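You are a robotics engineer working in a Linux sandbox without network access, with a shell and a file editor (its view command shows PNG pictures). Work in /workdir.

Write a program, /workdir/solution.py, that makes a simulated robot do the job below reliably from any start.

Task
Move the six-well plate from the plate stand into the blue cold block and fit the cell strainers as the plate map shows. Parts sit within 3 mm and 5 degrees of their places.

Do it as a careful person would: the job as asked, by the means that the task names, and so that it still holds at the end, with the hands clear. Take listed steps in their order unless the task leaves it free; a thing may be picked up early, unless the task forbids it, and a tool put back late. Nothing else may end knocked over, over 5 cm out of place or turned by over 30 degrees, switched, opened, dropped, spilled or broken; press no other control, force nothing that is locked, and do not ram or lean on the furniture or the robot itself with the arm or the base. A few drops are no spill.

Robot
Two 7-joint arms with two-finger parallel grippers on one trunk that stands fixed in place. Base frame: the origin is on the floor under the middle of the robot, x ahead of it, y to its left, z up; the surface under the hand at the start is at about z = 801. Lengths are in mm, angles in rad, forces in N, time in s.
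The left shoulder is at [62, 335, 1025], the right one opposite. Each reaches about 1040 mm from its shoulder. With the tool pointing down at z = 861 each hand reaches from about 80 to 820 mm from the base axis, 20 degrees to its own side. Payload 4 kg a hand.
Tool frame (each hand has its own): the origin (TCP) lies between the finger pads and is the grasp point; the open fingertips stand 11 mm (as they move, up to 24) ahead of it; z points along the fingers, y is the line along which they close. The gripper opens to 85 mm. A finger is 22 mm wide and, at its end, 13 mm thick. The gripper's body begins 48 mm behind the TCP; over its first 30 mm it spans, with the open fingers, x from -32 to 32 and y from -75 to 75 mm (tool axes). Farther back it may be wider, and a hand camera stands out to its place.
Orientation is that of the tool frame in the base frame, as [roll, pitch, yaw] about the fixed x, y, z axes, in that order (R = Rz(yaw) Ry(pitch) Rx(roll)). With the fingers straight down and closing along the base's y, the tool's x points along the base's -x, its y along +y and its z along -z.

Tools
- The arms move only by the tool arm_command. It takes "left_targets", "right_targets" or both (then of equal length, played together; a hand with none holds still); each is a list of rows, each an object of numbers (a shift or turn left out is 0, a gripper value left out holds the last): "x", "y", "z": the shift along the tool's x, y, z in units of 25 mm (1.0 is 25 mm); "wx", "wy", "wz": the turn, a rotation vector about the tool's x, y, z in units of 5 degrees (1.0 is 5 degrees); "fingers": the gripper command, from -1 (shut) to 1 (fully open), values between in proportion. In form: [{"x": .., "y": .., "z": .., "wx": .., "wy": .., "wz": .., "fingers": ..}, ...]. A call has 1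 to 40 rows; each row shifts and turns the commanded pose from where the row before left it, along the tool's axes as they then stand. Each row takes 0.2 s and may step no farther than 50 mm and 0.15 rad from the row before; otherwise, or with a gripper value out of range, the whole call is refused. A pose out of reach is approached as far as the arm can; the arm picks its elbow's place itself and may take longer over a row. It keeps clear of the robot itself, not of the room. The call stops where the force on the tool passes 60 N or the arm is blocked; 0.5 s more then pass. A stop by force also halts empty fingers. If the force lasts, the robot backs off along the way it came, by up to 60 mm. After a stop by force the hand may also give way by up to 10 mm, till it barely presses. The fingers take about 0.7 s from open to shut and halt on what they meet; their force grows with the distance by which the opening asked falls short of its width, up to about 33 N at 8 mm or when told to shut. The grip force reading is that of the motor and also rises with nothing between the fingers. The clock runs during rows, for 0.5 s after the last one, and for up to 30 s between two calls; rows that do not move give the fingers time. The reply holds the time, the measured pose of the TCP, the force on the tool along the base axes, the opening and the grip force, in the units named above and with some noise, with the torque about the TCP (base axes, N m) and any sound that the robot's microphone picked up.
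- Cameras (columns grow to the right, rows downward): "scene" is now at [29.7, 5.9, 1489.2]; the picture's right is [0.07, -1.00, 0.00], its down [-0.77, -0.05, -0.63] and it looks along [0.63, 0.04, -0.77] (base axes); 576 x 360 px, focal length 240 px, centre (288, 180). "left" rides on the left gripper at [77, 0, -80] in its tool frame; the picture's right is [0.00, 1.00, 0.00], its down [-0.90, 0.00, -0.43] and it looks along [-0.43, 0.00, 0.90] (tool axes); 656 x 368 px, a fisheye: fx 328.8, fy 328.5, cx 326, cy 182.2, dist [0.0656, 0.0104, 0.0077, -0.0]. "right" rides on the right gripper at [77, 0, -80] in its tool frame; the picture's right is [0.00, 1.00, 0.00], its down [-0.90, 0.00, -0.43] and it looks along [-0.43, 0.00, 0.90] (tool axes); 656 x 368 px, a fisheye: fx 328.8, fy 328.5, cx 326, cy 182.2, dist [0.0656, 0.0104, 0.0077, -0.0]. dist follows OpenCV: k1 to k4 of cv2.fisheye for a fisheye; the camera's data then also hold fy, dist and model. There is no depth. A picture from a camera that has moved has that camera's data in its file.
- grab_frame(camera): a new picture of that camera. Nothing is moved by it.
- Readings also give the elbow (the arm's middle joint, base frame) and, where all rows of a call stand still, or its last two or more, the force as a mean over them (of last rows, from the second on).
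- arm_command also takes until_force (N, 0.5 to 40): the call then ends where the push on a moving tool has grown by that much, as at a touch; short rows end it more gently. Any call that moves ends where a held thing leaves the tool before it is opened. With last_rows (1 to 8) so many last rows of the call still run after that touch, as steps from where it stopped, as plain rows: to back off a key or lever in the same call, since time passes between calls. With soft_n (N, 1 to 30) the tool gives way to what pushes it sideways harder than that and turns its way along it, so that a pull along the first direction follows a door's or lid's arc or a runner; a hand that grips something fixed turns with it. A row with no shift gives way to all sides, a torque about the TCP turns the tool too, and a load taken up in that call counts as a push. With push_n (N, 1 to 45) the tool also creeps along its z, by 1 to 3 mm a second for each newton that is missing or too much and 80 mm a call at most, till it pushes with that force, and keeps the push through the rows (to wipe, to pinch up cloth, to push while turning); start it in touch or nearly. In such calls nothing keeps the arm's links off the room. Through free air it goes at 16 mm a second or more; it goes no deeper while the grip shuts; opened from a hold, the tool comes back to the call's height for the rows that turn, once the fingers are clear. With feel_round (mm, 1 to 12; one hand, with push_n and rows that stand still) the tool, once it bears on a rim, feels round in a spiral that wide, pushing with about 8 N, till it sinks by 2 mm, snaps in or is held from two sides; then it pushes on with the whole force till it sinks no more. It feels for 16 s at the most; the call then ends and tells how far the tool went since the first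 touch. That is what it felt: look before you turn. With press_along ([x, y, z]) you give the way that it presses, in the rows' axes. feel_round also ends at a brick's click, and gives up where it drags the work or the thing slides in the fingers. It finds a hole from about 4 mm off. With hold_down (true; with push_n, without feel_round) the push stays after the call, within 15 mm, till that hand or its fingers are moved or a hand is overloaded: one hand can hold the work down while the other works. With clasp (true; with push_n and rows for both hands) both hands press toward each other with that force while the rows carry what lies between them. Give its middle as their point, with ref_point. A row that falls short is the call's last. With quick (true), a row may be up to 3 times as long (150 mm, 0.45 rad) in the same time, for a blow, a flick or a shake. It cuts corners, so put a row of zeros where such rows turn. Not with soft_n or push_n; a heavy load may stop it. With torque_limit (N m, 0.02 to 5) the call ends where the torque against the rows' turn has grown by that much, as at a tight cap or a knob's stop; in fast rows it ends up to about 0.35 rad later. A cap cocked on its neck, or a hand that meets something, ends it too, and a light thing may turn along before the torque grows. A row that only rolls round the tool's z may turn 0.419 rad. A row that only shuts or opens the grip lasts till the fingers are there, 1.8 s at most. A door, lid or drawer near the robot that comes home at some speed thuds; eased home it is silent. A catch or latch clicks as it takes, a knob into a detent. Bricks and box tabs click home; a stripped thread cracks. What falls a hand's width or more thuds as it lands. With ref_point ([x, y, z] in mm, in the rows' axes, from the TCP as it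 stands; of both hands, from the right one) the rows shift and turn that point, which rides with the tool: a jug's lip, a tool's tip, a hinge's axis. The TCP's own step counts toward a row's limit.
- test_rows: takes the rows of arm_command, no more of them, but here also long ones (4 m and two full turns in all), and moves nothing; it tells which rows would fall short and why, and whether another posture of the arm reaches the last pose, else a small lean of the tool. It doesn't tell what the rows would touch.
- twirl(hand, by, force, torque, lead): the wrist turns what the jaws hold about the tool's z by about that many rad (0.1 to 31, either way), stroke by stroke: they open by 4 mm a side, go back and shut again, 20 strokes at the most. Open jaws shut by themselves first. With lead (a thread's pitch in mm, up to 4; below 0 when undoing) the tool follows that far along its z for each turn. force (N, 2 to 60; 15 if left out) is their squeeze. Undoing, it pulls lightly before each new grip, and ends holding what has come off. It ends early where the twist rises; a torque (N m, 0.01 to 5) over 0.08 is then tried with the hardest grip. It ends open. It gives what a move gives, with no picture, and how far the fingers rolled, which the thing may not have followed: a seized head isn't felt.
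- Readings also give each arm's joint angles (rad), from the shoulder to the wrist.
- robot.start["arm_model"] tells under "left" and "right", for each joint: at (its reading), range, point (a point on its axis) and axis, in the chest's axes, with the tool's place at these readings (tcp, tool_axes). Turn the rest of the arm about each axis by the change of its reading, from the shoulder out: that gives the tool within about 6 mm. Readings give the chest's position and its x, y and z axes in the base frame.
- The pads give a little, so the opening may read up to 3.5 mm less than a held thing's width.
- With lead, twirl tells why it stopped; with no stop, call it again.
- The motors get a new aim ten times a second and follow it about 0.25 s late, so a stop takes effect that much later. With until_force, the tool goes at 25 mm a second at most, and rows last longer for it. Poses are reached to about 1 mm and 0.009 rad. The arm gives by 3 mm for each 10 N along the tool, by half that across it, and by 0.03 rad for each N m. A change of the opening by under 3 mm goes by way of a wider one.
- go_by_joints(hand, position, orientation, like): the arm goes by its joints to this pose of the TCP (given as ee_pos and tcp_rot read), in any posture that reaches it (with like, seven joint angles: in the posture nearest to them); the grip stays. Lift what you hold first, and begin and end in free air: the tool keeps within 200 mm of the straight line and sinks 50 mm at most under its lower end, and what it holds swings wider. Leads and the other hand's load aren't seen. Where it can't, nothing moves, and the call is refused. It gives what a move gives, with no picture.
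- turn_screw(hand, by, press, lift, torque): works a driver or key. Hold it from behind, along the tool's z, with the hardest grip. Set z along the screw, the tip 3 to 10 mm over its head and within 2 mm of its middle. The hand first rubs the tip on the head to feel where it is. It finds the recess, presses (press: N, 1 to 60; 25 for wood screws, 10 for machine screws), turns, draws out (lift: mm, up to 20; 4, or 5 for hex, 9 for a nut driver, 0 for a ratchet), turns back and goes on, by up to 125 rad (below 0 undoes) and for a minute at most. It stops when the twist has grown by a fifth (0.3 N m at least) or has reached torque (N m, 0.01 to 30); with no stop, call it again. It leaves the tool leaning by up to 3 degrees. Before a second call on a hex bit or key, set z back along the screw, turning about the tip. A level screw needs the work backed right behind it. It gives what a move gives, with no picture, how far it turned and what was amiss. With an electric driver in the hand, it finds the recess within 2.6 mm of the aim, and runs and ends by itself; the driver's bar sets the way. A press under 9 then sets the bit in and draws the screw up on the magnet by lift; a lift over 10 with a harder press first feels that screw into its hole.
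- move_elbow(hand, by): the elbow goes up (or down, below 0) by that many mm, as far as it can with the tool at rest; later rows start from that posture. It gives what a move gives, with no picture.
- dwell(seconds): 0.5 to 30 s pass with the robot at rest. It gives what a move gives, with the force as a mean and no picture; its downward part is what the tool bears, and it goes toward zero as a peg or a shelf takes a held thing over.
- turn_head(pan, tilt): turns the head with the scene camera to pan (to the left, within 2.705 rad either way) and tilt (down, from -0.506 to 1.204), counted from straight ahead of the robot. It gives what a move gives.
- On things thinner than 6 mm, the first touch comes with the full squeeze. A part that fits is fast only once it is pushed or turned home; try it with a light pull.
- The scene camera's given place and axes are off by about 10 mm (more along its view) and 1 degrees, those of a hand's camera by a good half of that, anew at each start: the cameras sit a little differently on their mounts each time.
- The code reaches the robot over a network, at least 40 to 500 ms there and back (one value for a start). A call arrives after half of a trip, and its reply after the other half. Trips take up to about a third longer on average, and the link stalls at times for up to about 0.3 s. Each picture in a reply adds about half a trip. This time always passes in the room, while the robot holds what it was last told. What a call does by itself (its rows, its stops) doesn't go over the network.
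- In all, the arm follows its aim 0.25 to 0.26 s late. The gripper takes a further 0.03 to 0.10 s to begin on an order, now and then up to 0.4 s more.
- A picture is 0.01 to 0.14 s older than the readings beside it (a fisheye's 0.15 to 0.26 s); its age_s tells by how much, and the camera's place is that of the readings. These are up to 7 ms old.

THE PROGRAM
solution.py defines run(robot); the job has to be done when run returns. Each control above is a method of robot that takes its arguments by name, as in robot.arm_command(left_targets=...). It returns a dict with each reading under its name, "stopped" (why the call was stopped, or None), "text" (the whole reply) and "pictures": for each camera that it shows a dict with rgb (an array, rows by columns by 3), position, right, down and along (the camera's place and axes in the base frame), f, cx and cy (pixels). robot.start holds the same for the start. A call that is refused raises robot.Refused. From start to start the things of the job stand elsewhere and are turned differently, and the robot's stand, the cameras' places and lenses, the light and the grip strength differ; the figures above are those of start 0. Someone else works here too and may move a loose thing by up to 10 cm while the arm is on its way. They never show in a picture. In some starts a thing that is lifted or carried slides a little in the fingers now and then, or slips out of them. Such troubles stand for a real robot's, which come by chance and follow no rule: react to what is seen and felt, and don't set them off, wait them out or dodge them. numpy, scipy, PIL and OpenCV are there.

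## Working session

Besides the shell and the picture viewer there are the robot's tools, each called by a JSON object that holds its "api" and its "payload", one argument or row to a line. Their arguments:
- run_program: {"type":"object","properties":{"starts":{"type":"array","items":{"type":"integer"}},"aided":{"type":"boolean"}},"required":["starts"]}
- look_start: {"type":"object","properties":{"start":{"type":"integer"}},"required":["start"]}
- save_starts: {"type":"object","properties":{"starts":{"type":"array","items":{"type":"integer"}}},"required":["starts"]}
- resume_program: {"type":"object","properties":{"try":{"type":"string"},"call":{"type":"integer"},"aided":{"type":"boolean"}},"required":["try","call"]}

Start 0 reads:
t: 0.0
left_ee_pos: [364.9, 92.0, 1224.1]
left_tcp_rot: [-3.141, 0.0, 3.141]
left_wrist_force: [0.2, 0.4, 0.0]
left_torque: [-0.01, -0.01, -0.03]
left_width: 85.3
left_finger_force: 0.1
left_joint angles: [0.476, 0.223, -0.264, 1.038, 0.061, 1.887, 2.426]
left_elbow: [146.4, 293.7, 1438.5]
right_ee_pos: [318.2, -200.4, 1247.7]
right_tcp_rot: [-3.141, 0.0, 3.141]
right_wrist_force: [0.0, -0.2, 0.7]
right_torque: [0.0, -0.01, -0.01]
right_width: 85.2
right_finger_force: 0.1
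right_joint angles: [0.471, -0.012, 0.01, 1.22, 0.0, 1.934, 2.681]
right_elbow: [57.7, -338.2, 1444.5]
chest position: [0.1, 0.1, 1024.7]
chest axes: [[1.0, 0.0, 0.0], [0.0, 1.0, 0.0], [0.0, 0.0, 1.0]]
head pan, tilt: [0.07, 0.885]
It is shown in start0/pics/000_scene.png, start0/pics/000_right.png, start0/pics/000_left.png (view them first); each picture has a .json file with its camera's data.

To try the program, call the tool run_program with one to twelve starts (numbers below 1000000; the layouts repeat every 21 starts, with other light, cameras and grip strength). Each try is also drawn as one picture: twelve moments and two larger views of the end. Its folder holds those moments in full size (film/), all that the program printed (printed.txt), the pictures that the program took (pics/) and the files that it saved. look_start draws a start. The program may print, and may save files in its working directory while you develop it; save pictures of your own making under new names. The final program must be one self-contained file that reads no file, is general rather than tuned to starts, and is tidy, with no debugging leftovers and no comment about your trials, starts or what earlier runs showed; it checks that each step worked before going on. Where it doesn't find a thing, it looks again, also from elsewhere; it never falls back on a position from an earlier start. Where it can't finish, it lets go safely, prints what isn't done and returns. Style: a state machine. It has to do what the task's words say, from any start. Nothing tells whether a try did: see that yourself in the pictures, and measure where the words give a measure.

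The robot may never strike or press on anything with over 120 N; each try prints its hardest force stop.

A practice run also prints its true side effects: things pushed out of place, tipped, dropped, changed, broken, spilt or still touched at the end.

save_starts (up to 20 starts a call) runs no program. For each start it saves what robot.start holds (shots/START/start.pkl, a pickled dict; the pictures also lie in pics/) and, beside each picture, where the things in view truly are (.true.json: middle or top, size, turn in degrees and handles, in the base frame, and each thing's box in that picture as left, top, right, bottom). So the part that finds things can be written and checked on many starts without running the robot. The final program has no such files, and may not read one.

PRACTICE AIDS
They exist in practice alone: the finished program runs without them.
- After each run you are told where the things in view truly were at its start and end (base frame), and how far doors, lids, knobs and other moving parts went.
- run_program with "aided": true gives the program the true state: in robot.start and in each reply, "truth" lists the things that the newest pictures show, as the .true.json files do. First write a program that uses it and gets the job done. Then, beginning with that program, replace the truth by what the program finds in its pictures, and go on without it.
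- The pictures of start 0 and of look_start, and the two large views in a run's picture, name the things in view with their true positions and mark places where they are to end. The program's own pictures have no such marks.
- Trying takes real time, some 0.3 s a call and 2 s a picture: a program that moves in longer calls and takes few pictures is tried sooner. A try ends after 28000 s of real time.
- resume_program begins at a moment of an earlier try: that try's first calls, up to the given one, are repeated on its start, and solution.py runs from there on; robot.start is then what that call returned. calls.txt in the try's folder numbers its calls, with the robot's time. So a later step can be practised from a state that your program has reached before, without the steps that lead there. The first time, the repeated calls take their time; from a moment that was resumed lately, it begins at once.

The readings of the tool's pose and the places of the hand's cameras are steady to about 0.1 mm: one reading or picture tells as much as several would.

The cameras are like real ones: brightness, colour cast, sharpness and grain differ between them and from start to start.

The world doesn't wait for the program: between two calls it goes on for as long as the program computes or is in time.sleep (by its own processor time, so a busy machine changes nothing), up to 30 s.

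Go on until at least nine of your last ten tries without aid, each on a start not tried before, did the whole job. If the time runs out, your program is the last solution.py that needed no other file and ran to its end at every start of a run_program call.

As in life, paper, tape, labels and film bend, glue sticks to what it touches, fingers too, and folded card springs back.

```bash
cd /workdir; ls -laR . | head -50; cat start0/pics/*.json; nproc; free -g; python3 -c "import cv2, scipy, numpy, sys; print(cv2.__version__, scipy.__version__, numpy.__version__, sys.version)"
```

```text
.:
total 16
drwxr-xr-x  4 agent agent 4096 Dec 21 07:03 .
drwxr-xr-x 22 root  root  4096 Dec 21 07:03 ..
drwxr-xr-x  2 agent agent 4096 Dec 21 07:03 pics
drwxr-xr-x  3 agent agent 4096 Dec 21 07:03 start0

./pics:
total 8
drwxr-xr-x 2 agent agent 4096 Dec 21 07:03 .
drwxr-xr-x 4 agent agent 4096 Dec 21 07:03 ..

./start0:
total 12
drwxr-xr-x 3 agent agent 4096 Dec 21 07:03 .
drwxr-xr-x 4 agent agent 4096 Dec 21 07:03 ..
drwxr-xr-x 2 agent agent 4096 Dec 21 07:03 pics

./start0/pics:
total 988
drwxr-xr-x 2 agent agent   4096 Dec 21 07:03 .
drwxr-xr-x 3 agent agent   4096 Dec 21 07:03 ..
-rw-r--r-- 1 agent agent    263 Jan  1  1970 000_left.json
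-rw-r--r-- 1 agent agent 312786 Jan  1  1970 000_left.png
-rw-r--r-- 1 agent agent    264 Jan  1  1970 000_right.json
-rw-r--r-- 1 agent agent 339551 Jan  1  1970 000_right.png
-rw-r--r-- 1 agent agent    192 Jan  1  1970 000_scene.json
-rw-r--r-- 1 agent agent 334457 Jan  1  1970 000_scene.png
{"position": [288.3, 91.8, 1303.9], "right": [0.0007, 1.0, 0.0016], "down": [0.9033, -0.0013, 0.429], "along": [0.429, 0.0011, -0.9033], "f": 328.8, "cx": 326.0, "cy": 182.2, "fy": 328.5, "dist": [0.0656, 0.0104, 0.0077, -0.0], "model": "fisheye", "age_s": 0.201}{"position": [241.6, -201.0, 1326.8], "right": [0.0003, 1.0, 0.0017], "down": [0.9033, -0.001, 0.429], "along": [0.429, 0.0013, -0.9033], "f": 328.8, "cx": 326.0, "cy": 182.2, "fy": 328.5, "dist": [0.0656, 0.0104, 0.0077, -0.0], "model": "fisheye", "age_s": 0.222}{"position": [29.7, 5.9, 1489.2], "right": [0.0691, -0.9976, 0.0], "down": [-0.7721, -0.0535, -0.6332], "along": [0.6317, 0.0438, -0.774], "f": 240.1, "cx": 288.0, "cy": 180.0, "age_s": 0.023}2
               total        used        free      shared  buff/cache   available
Mem:               3           0           3           0           0           3
Swap:              0           0           0
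4.12.0 1.16.1 2.3.5 3.13.15 (main, Aug  5 2026, 12:25:43) [GCC 15.3.0]
```

View /workdir/start0/pics/000_scene.png

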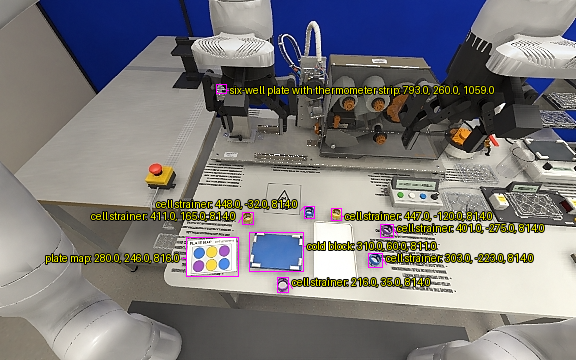

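View /workdir/start0/pics/000_right.png

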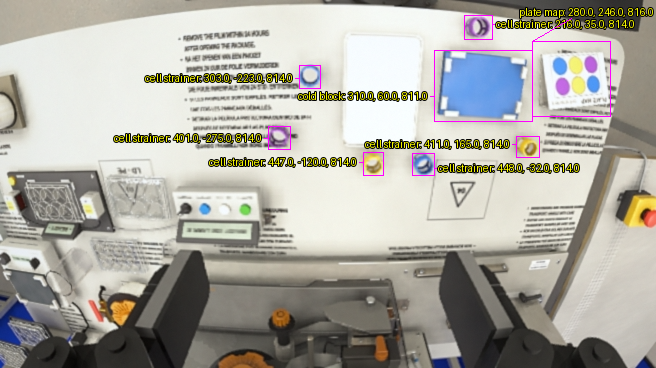

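View /workdir/start0/pics/000_left.png

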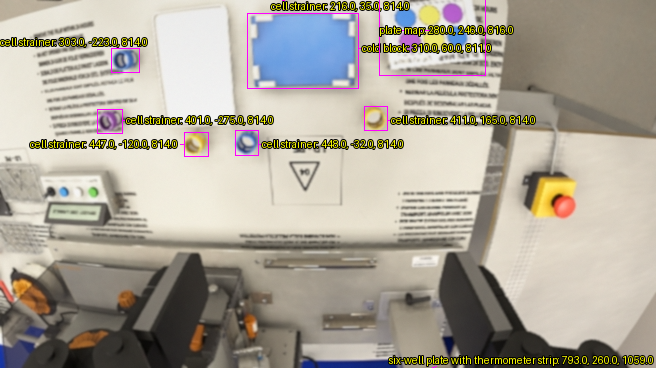

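{"api": "save_starts", "payload": {
  "starts": [0,1,2,3,4,5,6,7,8,9,10,11,12,13,14,15,16,17,18,19]
}}

```text
shots/0: start.pkl, pics/000_scene.true.json, pics/000_right.true.json, pics/000_left.true.json
shots/1: start.pkl, pics/000_scene.true.json, pics/000_right.true.json, pics/000_left.true.json
shots/2: start.pkl, pics/000_scene.true.json, pics/000_right.true.json, pics/000_left.true.json
shots/3: start.pkl, pics/000_scene.true.json, pics/000_right.true.json, pics/000_left.true.json
shots/4: start.pkl, pics/000_scene.true.json, pics/000_right.true.json, pics/000_left.true.json
shots/5: start.pkl, pics/000_scene.true.json, pics/000_right.true.json, pics/000_left.true.json
shots/6: start.pkl, pics/000_scene.true.json, pics/000_right.true.json, pics/000_left.true.json
shots/7: start.pkl, pics/000_scene.true.json, pics/000_right.true.json, pics/000_left.true.json
shots/8: start.pkl, pics/000_scene.true.json, pics/000_right.true.json, pics/000_left.true.json
shots/9: start.pkl, pics/000_scene.true.json, pics/000_right.true.json, pics/000_left.true.json
shots/10: start.pkl, pics/000_scene.true.json, pics/000_right.true.json, pics/000_left.true.json
shots/11: start.pkl, pics/000_scene.true.json, pics/000_right.true.json, pics/000_left.true.json
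shots/12: start.pkl, pics/000_scene.true.json, pics/000_right.true.json, pics/000_left.true.json
shots/13: start.pkl, pics/000_scene.true.json, pics/000_right.true.json, pics/000_left.true.json
shots/14: start.pkl, pics/000_scene.true.json, pics/000_right.true.json, pics/000_left.true.json
shots/15: start.pkl, pics/000_scene.true.json, pics/000_right.true.json, pics/000_left.true.json
shots/16: start.pkl, pics/000_scene.true.json, pics/000_right.true.json, pics/000_left.true.json
shots/17: start.pkl, pics/000_scene.true.json, pics/000_right.true.json, pics/000_left.true.json
shots/18: start.pkl, pics/000_scene.true.json, pics/000_right.true.json, pics/000_left.true.json
shots/19: start.pkl, pics/000_scene.true.json, pics/000_right.true.json, pics/000_left.true.json
```

{"api": "look_start", "payload": {
  "start": 1
}}

```text
t: 0.0
left_ee_pos: [360.3, 108.9, 1224.2]
left_tcp_rot: [-3.141, 0.0, -3.141]
left_wrist_force: [0.5, -0.1, 0.3]
left_torque: [0.0, -0.01, -0.01]
left_width: 85.0
left_finger_force: 0.0
left_joint angles: [0.473, 0.183, -0.216, 1.086, 0.04, 1.876, 2.47]
left_elbow: [128.2, 301.5, 1438.1]
right_ee_pos: [312.7, -209.7, 1252.5]
right_tcp_rot: [-3.141, 0.0, -3.141]
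right_wrist_force: [-0.4, 0.4, -0.5]
right_torque: [0.0, -0.02, 0.0]
right_width: 85.2
right_finger_force: 0.1
right_joint angles: [1.82, -0.166, 1.119, 1.246, 0.161, 1.963, 2.498]
right_elbow: [84.6, -391.3, 1442.0]
chest position: [0.1, 0.1, 1024.8]
chest axes: [[1.0, 0.0004, 0.0], [-0.0004, 1.0, 0.0], [0.0, 0.0, 1.0]]
head pan, tilt: [0.049, 0.792]
pictures: runs/002_start1/pics/000_scene.png, runs/002_start1/pics/000_right.png, runs/002_start1/pics/000_left.png
```

```bash
cd /workdir; cat shots/0/pics/*.true.json; echo; python3 -c "
import pickle
d=pickle.load(open('shots/0/start.pkl','rb'))
for k,v in d.items():
    if k=='pictures':
        for c,p in v.items(): print(c,{a:(b if a!='rgb' else b.shape) for a,b in p.items()})
    else: print(k,repr(v))
"
```

```text
{"time_s": 0.0, "things": [{"name": "six-well plate with thermometer strip", "centre": [793.0, 260.0, 1059.0], "size": [128.0, 86.0, 20.0], "yaw": -90.0, "tilt": 0, "foot_top_z": [1048.0, 1069.0], "box": [390, 383, 482, 428]}, {"name": "cell strainer", "centre": [448.0, -32.0, 814.0], "size": [31.0, 31.0, 29.0], "yaw": -32.0, "tilt": 0, "foot_top_z": [800.0, 829.0], "box": [235, 130, 258, 155]}, {"name": "cell strainer", "centre": [303.0, -223.0, 814.0], "size": [31.0, 31.0, 29.0], "yaw": 50.0, "tilt": 0, "foot_top_z": [800.0, 829.0], "box": [111, 48, 139, 72]}, {"name": "cell strainer", "centre": [411.0, 165.0, 814.0], "size": [31.0, 31.0, 29.0], "yaw": 117.0, "tilt": 0, "foot_top_z": [800.0, 829.0], "box": [364, 106, 387, 130]}, {"name": "cell strainer", "centre": [447.0, -120.0, 814.0], "size": [31.0, 31.0, 29.0], "yaw": 11.0, "tilt": 0, "foot_top_z": [800.0, 829.0], "box": [184, 132, 208, 156]}, {"name": "cell strainer", "centre": [216.0, 35.0, 814.0], "size": [31.0, 31.0, 29.0], "yaw": 87.0, "tilt":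 0, "foot_top_z": [800.0, 829.0], "box": [271, -29, 297, -3]}, {"name": "cell strainer", "centre": [401.0, -275.0, 814.0], "size": [31.0, 31.0, 29.0], "yaw": -39.0, "tilt": 0, "foot_top_z": [800.0, 829.0], "box": [97, 109, 122, 133]}, {"name": "cold block", "centre": [310.0, 60.0, 811.0], "size": [148.0, 104.0, 23.0], "yaw": -90.0, "tilt": 0, "foot_top_z": [800.0, 823.0], "box": [247, 13, 358, 88]}, {"name": "plate map", "centre": [280.0, 246.0, 816.0], "size": [140.0, 92.0, 32.0], "yaw": -81.0, "tilt": 0, "foot_top_z": [800.0, 832.0], "box": [379, -10, 485, 75]}]}{"time_s": 0.0, "things": [{"name": "six-well plate with thermometer strip", "centre": [793.0, 260.0, 1059.0], "size": [128.0, 86.0, 20.0], "yaw": -90.0, "tilt": 0, "foot_top_z": [1048.0, 1069.0]}, {"name": "cell strainer", "centre": [448.0, -32.0, 814.0], "size": [31.0, 31.0, 29.0], "yaw": -32.0, "tilt": 0, "foot_top_z": [800.0, 829.0], "box": [412, 153, 434, 175]}, {"name": "cell strainer", "centre": [303.0, -223.0, 814.0], "size": [31.0, 31.0, 29.0], "yaw": 50.0, "tilt": 0, "foot_top_z": [800.0, 829.0], "box": [299, 65, 320, 88]}, {"name": "cell strainer", "centre": [411.0, 165.0, 814.0], "size": [31.0, 31.0, 29.0], "yaw": 117.0, "tilt": 0, "foot_top_z": [800.0, 829.0], "box": [516, 136, 539, 157]}, {"name": "cell strainer", "centre": [447.0, -120.0, 814.0], "size": [31.0, 31.0, 29.0], "yaw": 11.0, "tilt": 0, "foot_top_z": [800.0, 829.0], "box": [363, 152, 383, 175]}, {"name": "cell strainer", "centre": [216.0, 35.0, 814.0], "size": [31.0, 31.0, 29.0], "yaw": 87.0, "tilt": 0, "foot_top_z": [800.0, 829.0], "box": [464, 15, 492, 39]}, {"name": "cell strainer", "centre": [401.0, -275.0, 814.0], "size": [31.0, 31.0, 29.0], "yaw": -39.0, "tilt": 0, "foot_top_z": [800.0, 829.0], "box": [268, 126, 290, 149]}, {"name":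 "cold block", "centre": [310.0, 60.0, 811.0], "size": [148.0, 104.0, 23.0], "yaw": -90.0, "tilt": 0, "foot_top_z": [800.0, 823.0], "box": [434, 50, 532, 121]}, {"name": "plate map", "centre": [280.0, 246.0, 816.0], "size": [140.0, 92.0, 32.0], "yaw": -81.0, "tilt": 0, "foot_top_z": [800.0, 832.0], "box": [532, 41, 610, 116]}]}{"time_s": 0.0, "things": [{"name": "six-well plate with thermometer strip", "centre": [793.0, 260.0, 1059.0], "size": [128.0, 86.0, 20.0], "yaw": -90.0, "tilt": 0, "foot_top_z": [1048.0, 1069.0], "box": [216, 84, 226, 93]}, {"name": "cell strainer", "centre": [448.0, -32.0, 814.0], "size": [31.0, 31.0, 29.0], "yaw": -32.0, "tilt": 0, "foot_top_z": [800.0, 829.0], "box": [304, 206, 314, 218]}, {"name": "cell strainer", "centre": [303.0, -223.0, 814.0], "size": [31.0, 31.0, 29.0], "yaw": 50.0, "tilt": 0, "foot_top_z": [800.0, 829.0], "box": [368, 253, 382, 267]}, {"name": "cell strainer", "centre": [411.0, 165.0, 814.0], "size": [31.0, 31.0, 29.0], "yaw": 117.0, "tilt": 0, "foot_top_z": [800.0, 829.0], "box": [242, 212, 253, 224]}, {"name": "cell strainer", "centre": [447.0, -120.0, 814.0], "size": [31.0, 31.0, 29.0], "yaw": 11.0, "tilt": 0, "foot_top_z": [800.0, 829.0], "box": [331, 208, 341, 220]}, {"name": "cell strainer", "centre": [216.0, 35.0, 814.0], "size": [31.0, 31.0, 29.0], "yaw": 87.0, "tilt": 0, "foot_top_z": [800.0, 829.0], "box": [277, 277, 288, 292]}, {"name": "cell strainer", "centre": [401.0, -275.0, 814.0], "size": [31.0, 31.0, 29.0], "yaw": -39.0, "tilt": 0, "foot_top_z": [800.0, 829.0], "box": [380, 224, 393, 237]}, {"name": "cold block", "centre": [310.0, 60.0, 811.0], "size": [148.0, 104.0, 23.0], "yaw": -90.0, "tilt": 0, "foot_top_z": [800.0, 823.0], "box": [249, 232, 303, 271]}, {"name": "plate map", "centre": [280.0, 246.0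, 816.0], "size": [140.0, 92.0, 32.0], "yaw": -81.0, "tilt": 0, "foot_top_z": [800.0, 832.0], "box": [186, 237, 238, 276]}]}
stopped None
text 't: 0.0\nleft_ee_pos: [364.9, 92.0, 1224.1]\nleft_tcp_rot: [-3.141, 0.0, 3.141]\nleft_wrist_force: [0.2, 0.4, 0.0]\nleft_torque: [-0.01, -0.01, -0.03]\nleft_width: 85.3\nleft_finger_force: 0.1\nleft_joint angles: [0.476, 0.223, -0.264, 1.038, 0.061, 1.887, 2.426]\nleft_elbow: [146.4, 293.7, 1438.5]\nright_ee_pos: [318.2, -200.4, 1247.7]\nright_tcp_rot: [-3.141, 0.0, 3.141]\nright_wrist_force: [0.0, -0.2, 0.7]\nright_torque: [0.0, -0.01, -0.01]\nright_width: 85.2\nright_finger_force: 0.1\nright_joint angles: [0.471, -0.012, 0.01, 1.22, 0.0, 1.934, 2.681]\nright_elbow: [57.7, -338.2, 1444.5]\nchest position: [0.1, 0.1, 1024.7]\nchest axes: [[1.0, 0.0, 0.0], [0.0, 1.0, 0.0], [0.0, 0.0, 1.0]]\nhead pan, tilt: [0.07, 0.885]'
t 0.0
left_ee_pos [364.9, 92.0, 1224.1]
left_tcp_rot [-3.141, 0.0, 3.141]
left_wrist_force [0.2, 0.4, 0.0]
left_torque [-0.01, -0.01, -0.03]
left_width 85.3
left_finger_force 0.1
left_joint angles [0.476, 0.223, -0.264, 1.038, 0.061, 1.887, 2.426]
left_elbow [146.4, 293.7, 1438.5]
right_ee_pos [318.2, -200.4, 1247.7]
right_tcp_rot [-3.141, 0.0, 3.141]
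right_wrist_force [0.0, -0.2, 0.7]
right_torque [0.0, -0.01, -0.01]
right_width 85.2
right_finger_force 0.1
right_joint angles [0.471, -0.012, 0.01, 1.22, 0.0, 1.934, 2.681]
right_elbow [57.7, -338.2, 1444.5]
chest position [0.1, 0.1, 1024.7]
chest axes [[1.0, 0.0, 0.0], [0.0, 1.0, 0.0], [0.0, 0.0, 1.0]]
head pan, tilt [0.07, 0.885]
scene {'position': array([  29.7,    5.9, 1489.2]), 'right': array([ 0.0691, -0.9976,  0.    ]), 'down': array([-0.7721, -0.0535, -0.6332]), 'along': array([ 0.6317,  0.0438, -0.774 ]), 'f': 240.1, 'cx': 288.0, 'cy': 180.0, 'age_s': 0.023, 'rgb': (360, 576, 3)}
right {'position': array([ 241.6, -201. , 1326.8]), 'right': array([3.0e-04, 1.0e+00, 1.7e-03]), 'down': array([ 0.9033, -0.001 ,  0.429 ]), 'along': array([ 0.429 ,  0.0013, -0.9033]), 'f': 328.8, 'cx': 326.0, 'cy': 182.2, 'fy': 328.5, 'dist': array([ 0.0656,  0.0104,  0.0077, -0.    ]), 'model': 'fisheye', 'age_s': 0.222, 'rgb': (368, 656, 3)}
left {'position': array([ 288.3,   91.8, 1303.9]), 'right': array([7.0e-04, 1.0e+00, 1.6e-03]), 'down': array([ 0.9033, -0.0013,  0.429 ]), 'along': array([ 0.429 ,  0.0011, -0.9033]), 'f': 328.8, 'cx': 326.0, 'cy': 182.2, 'fy': 328.5, 'dist': array([ 0.0656,  0.0104,  0.0077, -0.    ]), 'model': 'fisheye', 'age_s': 0.201, 'rgb': (368, 656, 3)}
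arm_model {'left': {'at': [0.47665, 0.22305, -0.26424, 1.0383, 0.06074, 1.88722, 2.42601], 'range': [[-3.05433, 3.05433], [-2.19911, 2.19911], [-3.05433, 3.05433], [0.03491, 2.53073], [-3.05433, 3.05433], [-2.04204, 2.04204], [-3.05433, 3.05433]], 'point': [[60.0, 330.0, -128.4], [62.5, 334.8, 0.0], [106.7, 319.1, 205.2], [143.8, 293.0, 410.7], [289.0, 158.3, 475.9], [364.9, 92.1, 508.9], [364.8, 92.0, 341.4]], 'axis': [[0.0, 0.0, -1.0], [0.4588, 0.8885, 0.0], [0.1966, -0.1015, 0.9752], [0.6692, 0.7408, -0.0578], [0.7172, -0.6236, 0.3112], [0.6562, 0.7546, -0.0001], [0.0, -0.0001, -1.0]], 'slides': [False, False, False, False, False, False, False], 'tcp': [364.8, 92.0, 199.4], 'tool_axes': [[-1.0, 0.0001, 0.0], [0.0001, 1.0, -0.0001], [0.0, -0.0001, -1.0]]}, 'right': {'at': [0.47089, -0.01187, 0.01047, 1.21929, 0.00017, 1.93417, 2.68135], 'range': [[-3.05433, 3.05433], [-2.19911, 2.19911], [-3.05433, 3.05433], [0.03491, 2.53073], [-3.05433, 3.05433], [-2.04204, 2.04204], [-3.05433, 3.05433]], 'point': [[60.0, -330.0, -128.4], [62.4, -334.8, 0.0], [63.1, -341.6, 210.4], [58.0, -337.0, 420.7], [229.8, -244.8, 494.8], [318.4, -200.6, 532.5], [318.3, -200.5, 365.0]], 'axis': [[0.0, 0.0, 1.0], [-0.4537, 0.8911, 0.0], [0.0106, 0.0054, -0.9999], [-0.4443, 0.8959, 0.0001], [-0.8374, -0.4153, -0.3554], [-0.4443, 0.8959, 0.0], [0.0, 0.0, 1.0]], 'slides': [False, False, False, False, False, False, False], 'tcp': [318.3, -200.5, 223.0], 'tool_axes': [[-1.0, -0.0001, 0.0], [-0.0001, 1.0, 0.0], [0.0, 0.0, -1.0]]}}
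```

View /workdir/runs/002_start1/pics/000_scene.png

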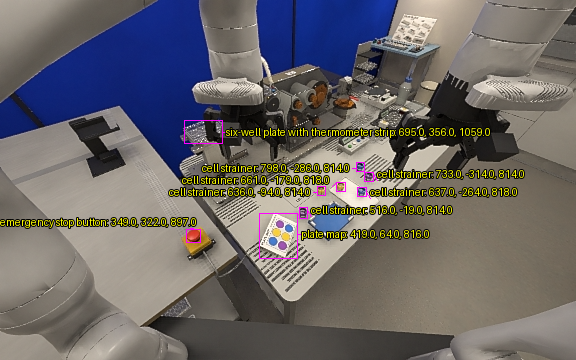

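```bash
cd /workdir; cat > ov.py <<'E'
import json,glob,pickle,sys
import numpy as np
for s in range(21):
    try:
        d=pickle.load(open(f'shots/{s}/start.pkl','rb'))
    except: continue
    th={}
    for f in glob.glob(f'shots/{s}/pics/*.true.json'):
        for t in json.load(open(f))['things']:
            th[(t['name'],tuple(t['centre']))]=t
    print('---',s,d['left_ee_pos'],d['right_ee_pos'],d['head pan, tilt'],d['chest position'])
    for k,t in sorted(th.items()):
        print('   ',t['name'],t['centre'],t['size'],t['yaw'],t['tilt'],t['foot_top_z'],{a:b for a,b in t.items() if a not in('name','centre','size','yaw','tilt','foot_top_z','box')} or '')
E
python3 ov.py
python3 - <<'E'
import cv2,numpy as np
for k in range(2):
    ims=[cv2.imread(f'/workdir/shots/{s}/pics/000_scene.png') for s in range(k*10,k*10+10)]
    ims+= [np.zeros_like(ims[0])]*2
    for i,im in enumerate(ims[:10]): cv2.putText(im,str(k*10+i),(5,25),0,0.9,(0,255,255),2)
    cv2.imwrite(f'/workdir/pics/ov{k}.png',np.vstack([np.hstack(ims[r*3:r*3+3]) for r in range(4)]))
E
```

```text
--- 0 [364.9, 92.0, 1224.1] [318.2, -200.4, 1247.7] [0.07, 0.885] [0.1, 0.1, 1024.7]
    cell strainer [216.0, 35.0, 814.0] [31.0, 31.0, 29.0] 87.0 0 [800.0, 829.0] 
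    cell strainer [303.0, -223.0, 814.0] [31.0, 31.0, 29.0] 50.0 0 [800.0, 829.0] 
    cell strainer [401.0, -275.0, 814.0] [31.0, 31.0, 29.0] -39.0 0 [800.0, 829.0] 
    cell strainer [411.0, 165.0, 814.0] [31.0, 31.0, 29.0] 117.0 0 [800.0, 829.0] 
    cell strainer [447.0, -120.0, 814.0] [31.0, 31.0, 29.0] 11.0 0 [800.0, 829.0] 
    cell strainer [448.0, -32.0, 814.0] [31.0, 31.0, 29.0] -32.0 0 [800.0, 829.0] 
    cold block [310.0, 60.0, 811.0] [148.0, 104.0, 23.0] -90.0 0 [800.0, 823.0] 
    plate map [280.0, 246.0, 816.0] [140.0, 92.0, 32.0] -81.0 0 [800.0, 832.0] 
    six-well plate with thermometer strip [793.0, 260.0, 1059.0] [128.0, 86.0, 20.0] -90.0 0 [1048.0, 1069.0] 
--- 1 [360.3, 108.9, 1224.2] [312.7, -209.7, 1252.5] [0.049, 0.792] [0.1, 0.1, 1024.8]
    cell strainer [516.0, -19.0, 814.0] [31.0, 31.0, 29.0] 51.0 0 [800.0, 829.0] 
    cell strainer [636.0, -94.0, 814.0] [31.0, 31.0, 29.0] 99.0 0 [800.0, 829.0] 
    cell strainer [637.0, -264.0, 818.0] [31.0, 31.0, 29.0] 48.0 0 [804.0, 833.0] 
    cell strainer [661.0, -179.0, 818.0] [31.0, 31.0, 29.0] -160.0 0 [804.0, 833.0] 
    cell strainer [733.0, -314.0, 814.0] [31.0, 31.0, 29.0] 50.0 0 [800.0, 829.0] 
    cell strainer [798.0, -286.0, 814.0] [31.0, 31.0, 29.0] -39.0 0 [800.0, 829.0] Traceback (most recent call last):
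  File "/workdir/ov.py", line 13, in <module>
    print('   ',t['name'],t['centre'],t['size'],t['yaw'],t['tilt'],t['foot_top_z'],{a:b for a,b in t.items() if a not in('name','centre','size','yaw','tilt','foot_top_z','box')} or '')
                                      ~^^^^^^^^
KeyError: 'size'
```

{"api": "save_starts", "payload": {
  "starts": [20]
}}

```text
shots/20: start.pkl, pics/000_scene.true.json, pics/000_right.true.json, pics/000_left.true.json
```

View /workdir/pics/ov0.png

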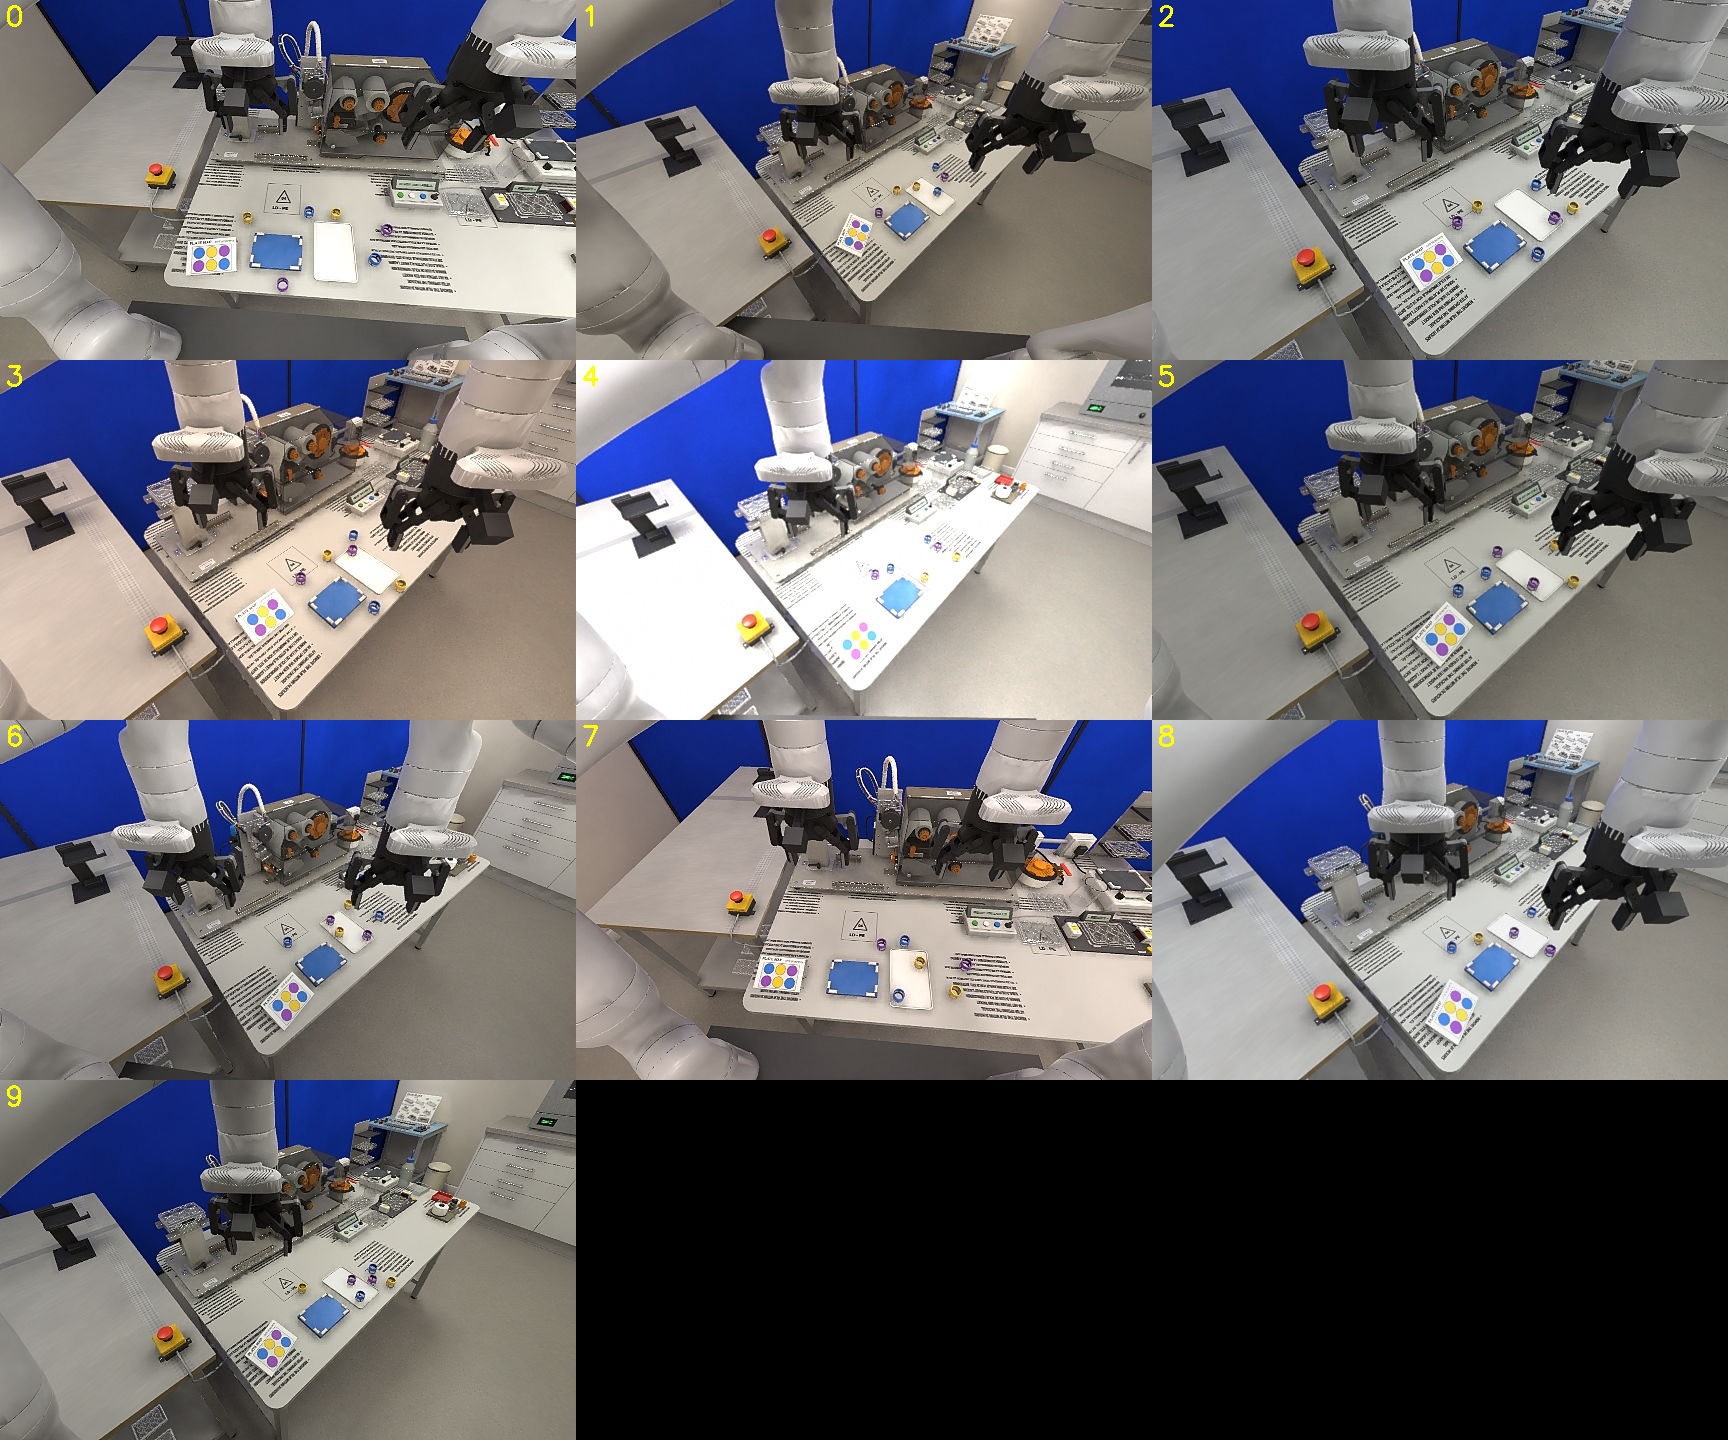

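View /workdir/pics/ov1.png

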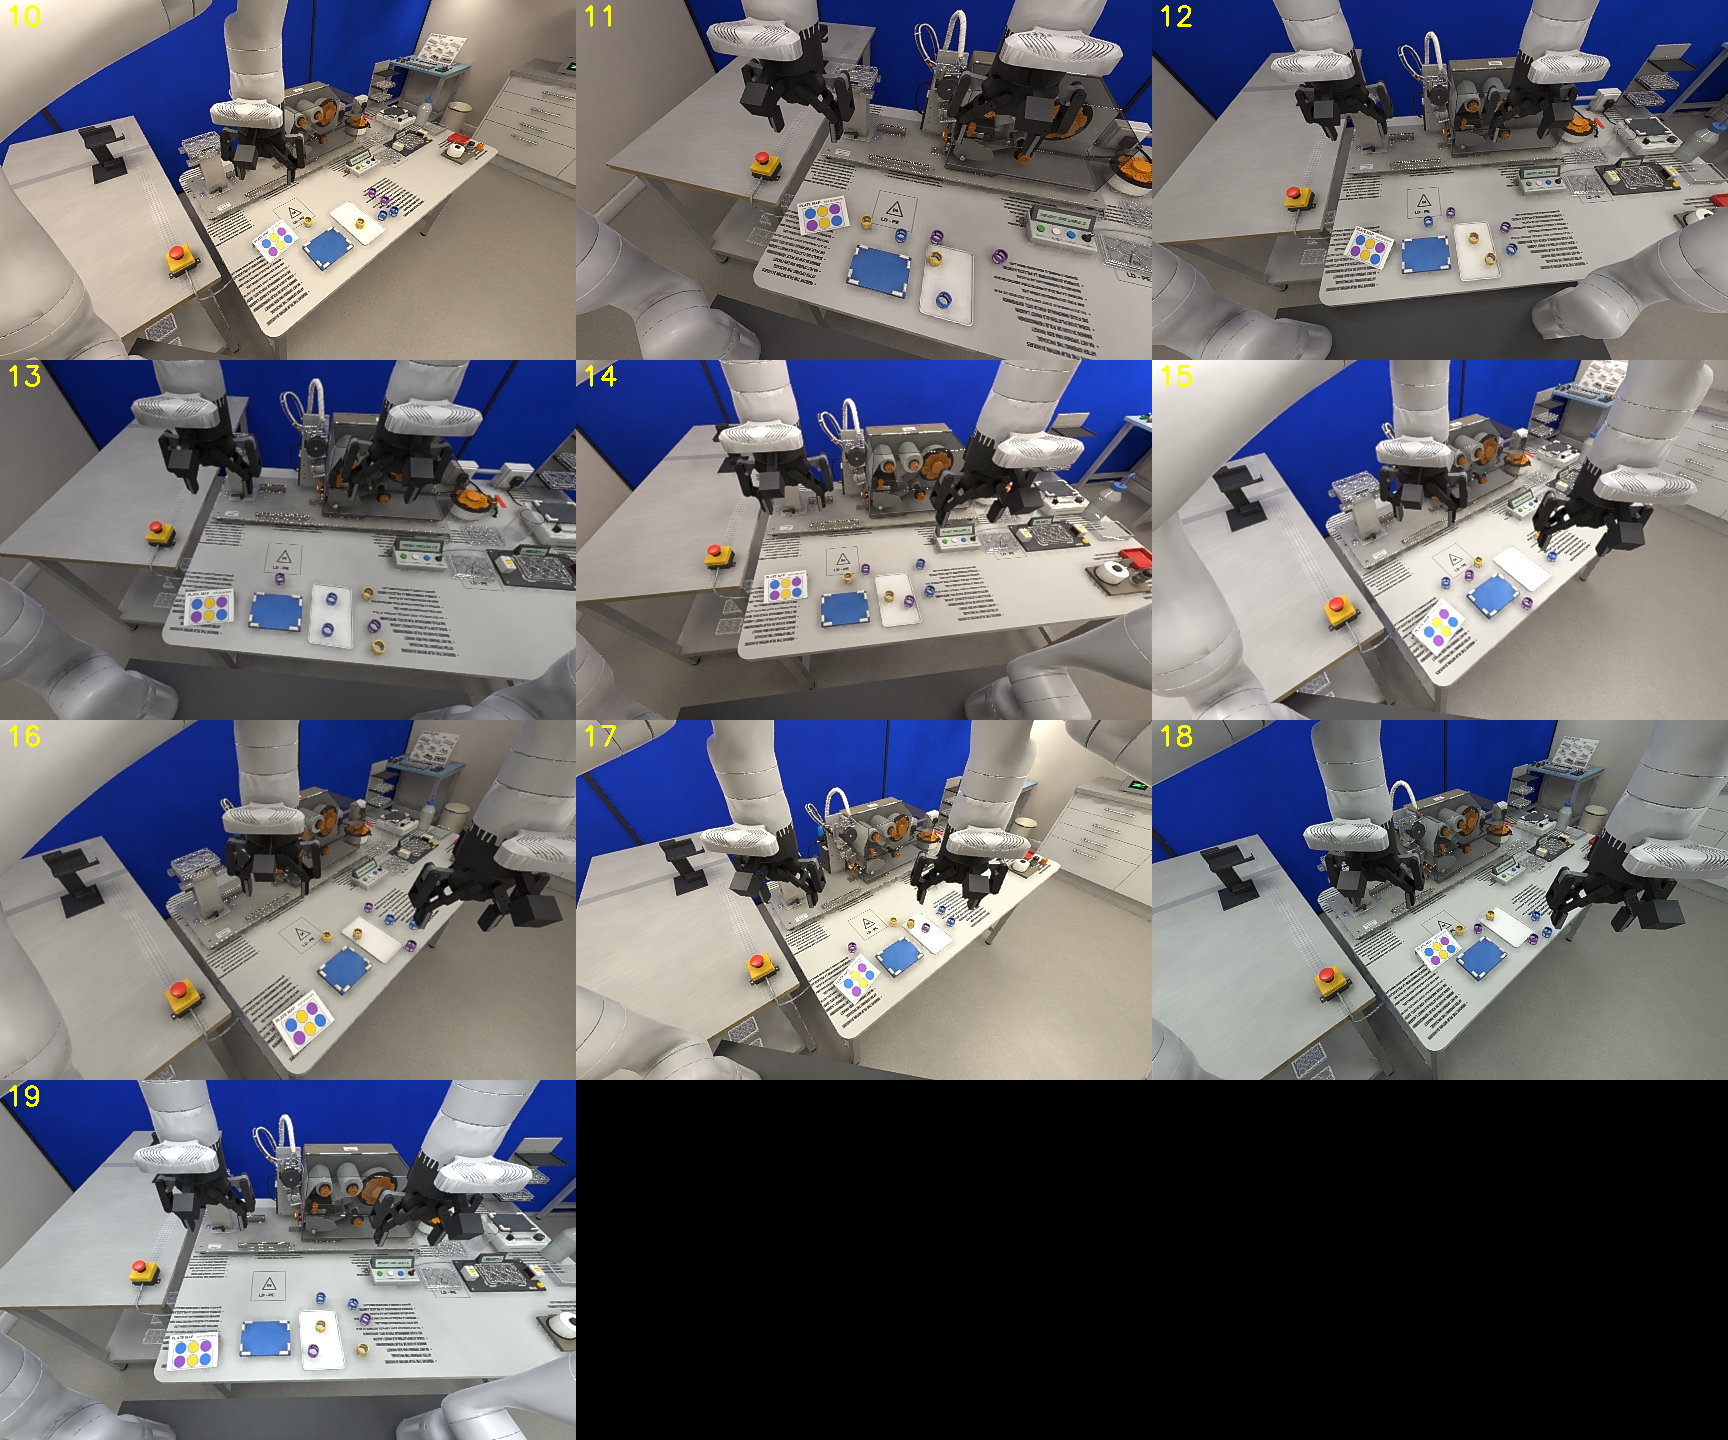

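```bash
cd /workdir; cat > ov.py <<'E'
import json,glob,pickle,sys
import numpy as np
for s in range(21):
    d=pickle.load(open(f'shots/{s}/start.pkl','rb'))
    th={}
    for f in glob.glob(f'shots/{s}/pics/*.true.json'):
        for t in json.load(open(f))['things']:
            th[(t['name'],str(t.get('centre')))]=t
    T=list(th.values())
    pl=[t for t in T if t['name'].startswith('six')]
    bl=[t for t in T if t['name'].startswith('cold')]
    mp=[t for t in T if t['name'].startswith('plate map')]
    print('---',s,'L',d['left_ee_pos'],'R',d['right_ee_pos'],'cam',d['pictures']['scene']['position'],d['pictures']['scene']['f'],d['chest position'][2])
    print('   plate',[(t['centre'],t['yaw']) for t in pl],'block',[(t['centre'],t['yaw']) for t in bl],'map',[(t['centre'],t['yaw']) for t in mp])
    print('   str',[tuple(int(v) for v in t['centre']) for t in T if t['name'].startswith('cell')])
    if bl and pl:
        a=np.radians(bl[0]['yaw']+90); R=np.array([[np.cos(a),np.sin(a)],[-np.sin(a),np.cos(a)]])
        print('   plate rel block',(R@(np.array(pl[0]['centre'][:2])-bl[0]['centre'][:2])).round(), 'robot', (R@(-np.array(bl[0]['centre'][:2]))).round())
    o=[t for t in T if t['name'][:3] not in('six','col','pla','cel')]
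    if o and s<3: print('   ',o)
E
python3 ov.py
```

```text
--- 0 L [364.9, 92.0, 1224.1] R [318.2, -200.4, 1247.7] cam [  29.7    5.9 1489.2] 240.1 1024.7
   plate [([793.0, 260.0, 1059.0], -90.0)] block [([310.0, 60.0, 811.0], -90.0)] map [([280.0, 246.0, 816.0], -81.0)]
   str [(448, -32, 814), (303, -223, 814), (411, 165, 814), (447, -120, 814), (216, 35, 814), (401, -275, 814)]
   plate rel block [483. 200.] robot [-310.  -60.]
--- 1 L [360.3, 108.9, 1224.2] R [312.7, -209.7, 1252.5] cam [  35.5    4.5 1497.5] 215.9 1024.8
   plate [([695.0, 356.0, 1059.0], -45.0)] block [] map [([419.0, 64.0, 816.0], -15.0)]
   str [(798, -286, 814), (637, -264, 818), (636, -94, 814), (661, -179, 818), (516, -19, 814), (733, -314, 814)]
    [{'name': 'emergency stop button', 'centre': [349.0, 322.0, 897.0], 'handles': [[349.0, 322.0, 904.0]], 'moves': 'slides', 'axis': [0.0, 0.0, -1.0], 'now': 0.0, 'shut_open': [0.0, 6.0], 'box': [472, 81, 504, 114]}]
--- 2 L [359.0, 111.6, 1249.3] R [343.0, -154.8, 1224.2] cam [  37.    10.3 1500.9] 291.3 1024.8
   plate [([730.0, 391.0, 1059.0], -45.0)] block [] map []
   str [(782, -235, 814), (510, -204, 814), (663, -41, 814), (690, -335, 814), (640, -269, 818), (593, 16, 814)]
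    [{'name': 'emergency stop button', 'centre': [385.0, 358.0, 897.0], 'handles': [[385.0, 358.0, 904.0]], 'moves': 'slides', 'axis': [0.0, 0.0, -1.0], 'now': 0.0, 'shut_open': [0.0, 6.0], 'box': [493, 107, 522, 136]}]
--- 3 L [362.2, 101.2, 1224.2] R [325.2, -189.2, 1224.2] cam [  35.5    3.9 1497.5] 272.3 1024.9
   plate [([695.0, 356.0, 1059.0], -45.0)] block [] map [([435.0, 81.0, 816.0], -46.0)]
   str [(773, -209, 814), (473, -229, 814), (552, -324, 814), (669, -107, 814), (693, -195, 818), (568, -18, 814)]
--- 4 L [366.1, 86.1, 1224.1] R [270.6, -609.9, 1224.2] cam [  38.2    0.  1501.8] 226.7 1024.7
   plate [([695.0, 356.0, 1059.0], -45.0)] block [] map [([339.0, 18.0, 816.0], -41.0)]
   str [(784, -279, 814), (614, -101, 814), (571, -227, 818), (679, -378, 814), (584, -41, 814), (738, -314, 814)]
--- 5 L [364.2, 94.2, 1224.3] R [321.1, -195.6, 1224.3] cam [  37.2    8.3 1500.8] 291.8 1024.9
   plate [([695.0, 356.0, 1059.0], -45.0)] block [] map [([397.0, 17.0, 816.0], -34.0)]
   str [(531, -15, 814), (606, -97, 814), (597, -357, 814), (751, -332, 814), (574, -235, 818), (699, -137, 814)]
--- 6 L [325.2, 189.4, 1224.2] R [354.7, -124.9, 1224.1] cam [  37.4   11.5 1501.9] 235.4 1024.9
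   plate [([695.0, 427.0, 1059.0], -45.0)] block [([495.0, -56.0, 811.0], -45.0)] map [([353.0, 40.0, 816.0], -34.0)]
   str [(744, -287, 814), (562, 67, 814), (792, -165, 814), (631, -122, 818), (687, -89, 818), (628, -223, 818)]
   plate rel block [483. 200.] robot [-310.  390.]
--- 7 L [357.4, 117.5, 1224.3] R [345.9, -148.2, 1224.2] cam [  30.8    5.9 1490.7] 238.6 1025.0
   plate [([793.0, 260.0, 1059.0], -90.0)] block [([310.0, 60.0, 811.0], -90.0)] map [([303.0, 282.0, 816.0], -91.0)]
   str [(447, -97, 814), (265, -74, 818), (371, -141, 818), (290, -236, 814), (377, -284, 814), (428, -21, 814)]
   plate rel block [483. 200.] robot [-310.  -60.]
--- 8 L [374.8, 32.3, 1224.2] R [311.8, -211.1, 1223.7] cam [ 3.9200e+01 -4.0000e-01  1.5039e+03] 264.2 1024.7
   plate [([730.0, 321.0, 1059.0], -45.0)] block [] map [([384.0, -36.0, 816.0], -27.0)]
   str [(592, -39, 814), (762, -342, 814), (632, -130, 814), (729, -405, 814), (583, -355, 814), (656, -254, 818)]
--- 9 L [369.8, 68.4, 1224.2] R [267.1, -612.3, 1224.2] cam [  38.2    5.3 1502.3] 242.5 1024.8
   plate [([730.0, 391.0, 1059.0], -45.0)] block [] map [([404.0, 69.0, 816.0], -30.0)]
   str [(605, -224, 818), (751, -299, 814), (635, -20, 814), (681, -352, 814), (682, -205, 818), (689, -284, 814)]
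--- 10 L [361.1, 105.2, 1224.1] R [284.7, -598.6, 1224.2] cam [  38.2   15.6 1504.2] 226.8 1024.6
   plate [([695.0, 427.0, 1059.0], -45.0)] block [] map [([491.0, 125.0, 816.0], -37.0)]
   str [(665, -263, 814), (693, -310, 814), (589, 22, 814), (608, -173, 818), (788, -238, 814), (746, -283, 814)]
--- 11 L [323.4, 192.0, 1224.3] R [368.1, -77.5, 1224.3] cam [  28.1   21.8 1490.6] 272.2 1024.8
   plate [([793.0, 260.0, 1059.0], -90.0)] block [([310.0, 60.0, 811.0], -90.0)] map [([426.0, 255.0, 816.0], -62.0)]
   str [(275, -101, 818), (419, 24, 814), (372, -72, 818), (434, 127, 814), (439, -71, 814), (424, -234, 814)]
   plate rel block [483. 200.] robot [-310.  -60.]
--- 12 L [359.5, 111.1, 1224.4] R [324.5, -190.4, 1224.0] cam [  26.9   -8.9 1486.2] 223.1 1024.8
   plate [([743.0, 210.0, 1059.0], -90.0)] block [([260.0, 10.0, 811.0], -90.0)] map [([297.0, 188.0, 816.0], -116.0)]
   str [(247, -259, 814), (369, -5, 814), (293, -147, 818), (222, -185, 818), (394, -85, 814), (322, -260, 814)]
   plate rel block [483. 200.] robot [-260.  -10.]
--- 13 L [346.2, 147.1, 1224.1] R [354.7, -125.4, 1224.2] cam [  29.     7.8 1488.5] 244.4 1024.9
   plate [([793.0, 260.0, 1059.0], -90.0)] block [([310.0, 60.0, 811.0], -90.0)] map [([304.0, 255.0, 816.0], -80.0)]
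   str [(359, -100, 818), (266, -87, 818), (233, -219, 814), (388, -210, 814), (290, -217, 814), (416, 60, 814)]
   plate rel block [483. 200.] robot [-310.  -60.]
--- 14 L [368.3, 76.1, 1223.9] R [301.7, -225.1, 1224.3] cam [  33.1  -11.  1494.6] 230.9 1025.0
   plate [([843.0, 210.0, 1059.0], -90.0)] block [([360.0, 10.0, 811.0], -90.0)] map [([457.0, 202.0, 816.0], -88.0)]
   str [(497, -273, 814), (386, -273, 814), (467, -7, 814), (380, -135, 818), (497, -72, 814), (356, -195, 818)]
   plate rel block [483. 200.] robot [-360.  -10.]
--- 15 L [370.1, 68.5, 1224.2] R [328.9, -182.5, 1224.3] cam [  35.7   10.3 1497.8] 249.9 1024.9
   plate [([695.0, 356.0, 1059.0], -45.0)] block [] map [([364.0, 36.0, 816.0], -31.0)]
   str [(518, 33, 814), (686, -350, 814), (797, -320, 814), (623, -76, 814), (559, -45, 814), (473, -232, 814)]
--- 16 L [371.5, 58.4, 1224.1] R [312.1, -209.7, 1224.4] cam [  38.9    7.  1503.6] 249.8 1024.8
   plate [([695.0, 356.0, 1059.0], -45.0)] block [] map [([327.0, -3.0, 816.0], -49.0)]
   str [(693, -396, 814), (712, -313, 814), (614, -75, 814), (632, -184, 818), (775, -246, 814), (594, -356, 814)]
--- 17 L [320.0, 198.0, 1224.3] R [363.2, -98.0, 1224.3] cam [  36.5   14.4 1501. ] 215.2 1024.8
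   plate [([695.0, 427.0, 1059.0], -45.0)] block [([495.0, -57.0, 811.0], -45.0)] map [([384.0, 81.0, 816.0], -30.0)]
   str [(689, -265, 814), (754, -236, 814), (651, -98, 818), (651, -25, 814), (636, -158, 818), (499, 121, 814)]
   plate rel block [484. 201.] robot [-310.  390.]
--- 18 L [351.0, 135.0, 1224.0] R [320.4, -197.1, 1224.2] cam [  39.     5.8 1503.8] 238.4 1024.6
   plate [([730.0, 391.0, 1059.0], -45.0)] block [] map []
   str [(731, -317, 814), (651, -340, 814), (639, -16, 814), (721, -137, 818), (615, -282, 814), (653, -85, 814)]
--- 19 L [355.9, 121.8, 1224.0] R [312.8, -209.4, 1224.4] cam [ 3.0300e+01 -9.0000e-01  1.4899e+03] 236.0 1024.7
   plate [([793.0, 260.0, 1059.0], -90.0)] block [([310.0, 60.0, 811.0], -90.0)] map [([273.0, 267.0, 816.0], -86.0)]
   str [(442, -120, 814), (418, -225, 814), (340, -108, 818), (268, -223, 814), (363, -253, 814), (265, -79, 818)]
   plate rel block [483. 200.] robot [-310.  -60.]
--- 20 L [349.7, 138.1, 1224.4] R [364.4, -93.5, 1224.4] cam [  36.9   15.5 1501.8] 254.4 1024.9
   plate [([695.0, 427.0, 1059.0], -45.0)] block [([495.0, -56.0, 811.0], -45.0)] map [([336.0, 94.0, 816.0], -50.0)]
   str [(617, -135, 818), (641, -276, 814), (570, 23, 814), (624, -4, 814), (761, -193, 814), (506, 99, 814)]
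   plate rel block [483. 200.] robot [-310.  390.]
```

```bash
cd /workdir; python3 - <<'E'
import cv2,numpy as np
a=cv2.imread('shots/16/pics/000_scene.png')[100:220,140:280]
b=cv2.imread('shots/11/pics/000_scene.png')[40:160,220:360]
c=cv2.imread('shots/8/pics/000_scene.png')[100:220,120:260]
d=cv2.imread('shots/15/pics/000_scene.png')[90:210,140:280]
r=lambda x:cv2.resize(x,None,fx=5,fy=5,interpolation=cv2.INTER_CUBIC)
cv2.imwrite('pics/z.png',np.vstack([np.hstack([r(a),r(b)]),np.hstack([r(c),r(d)])]))
E
```

```text
(no output)
```

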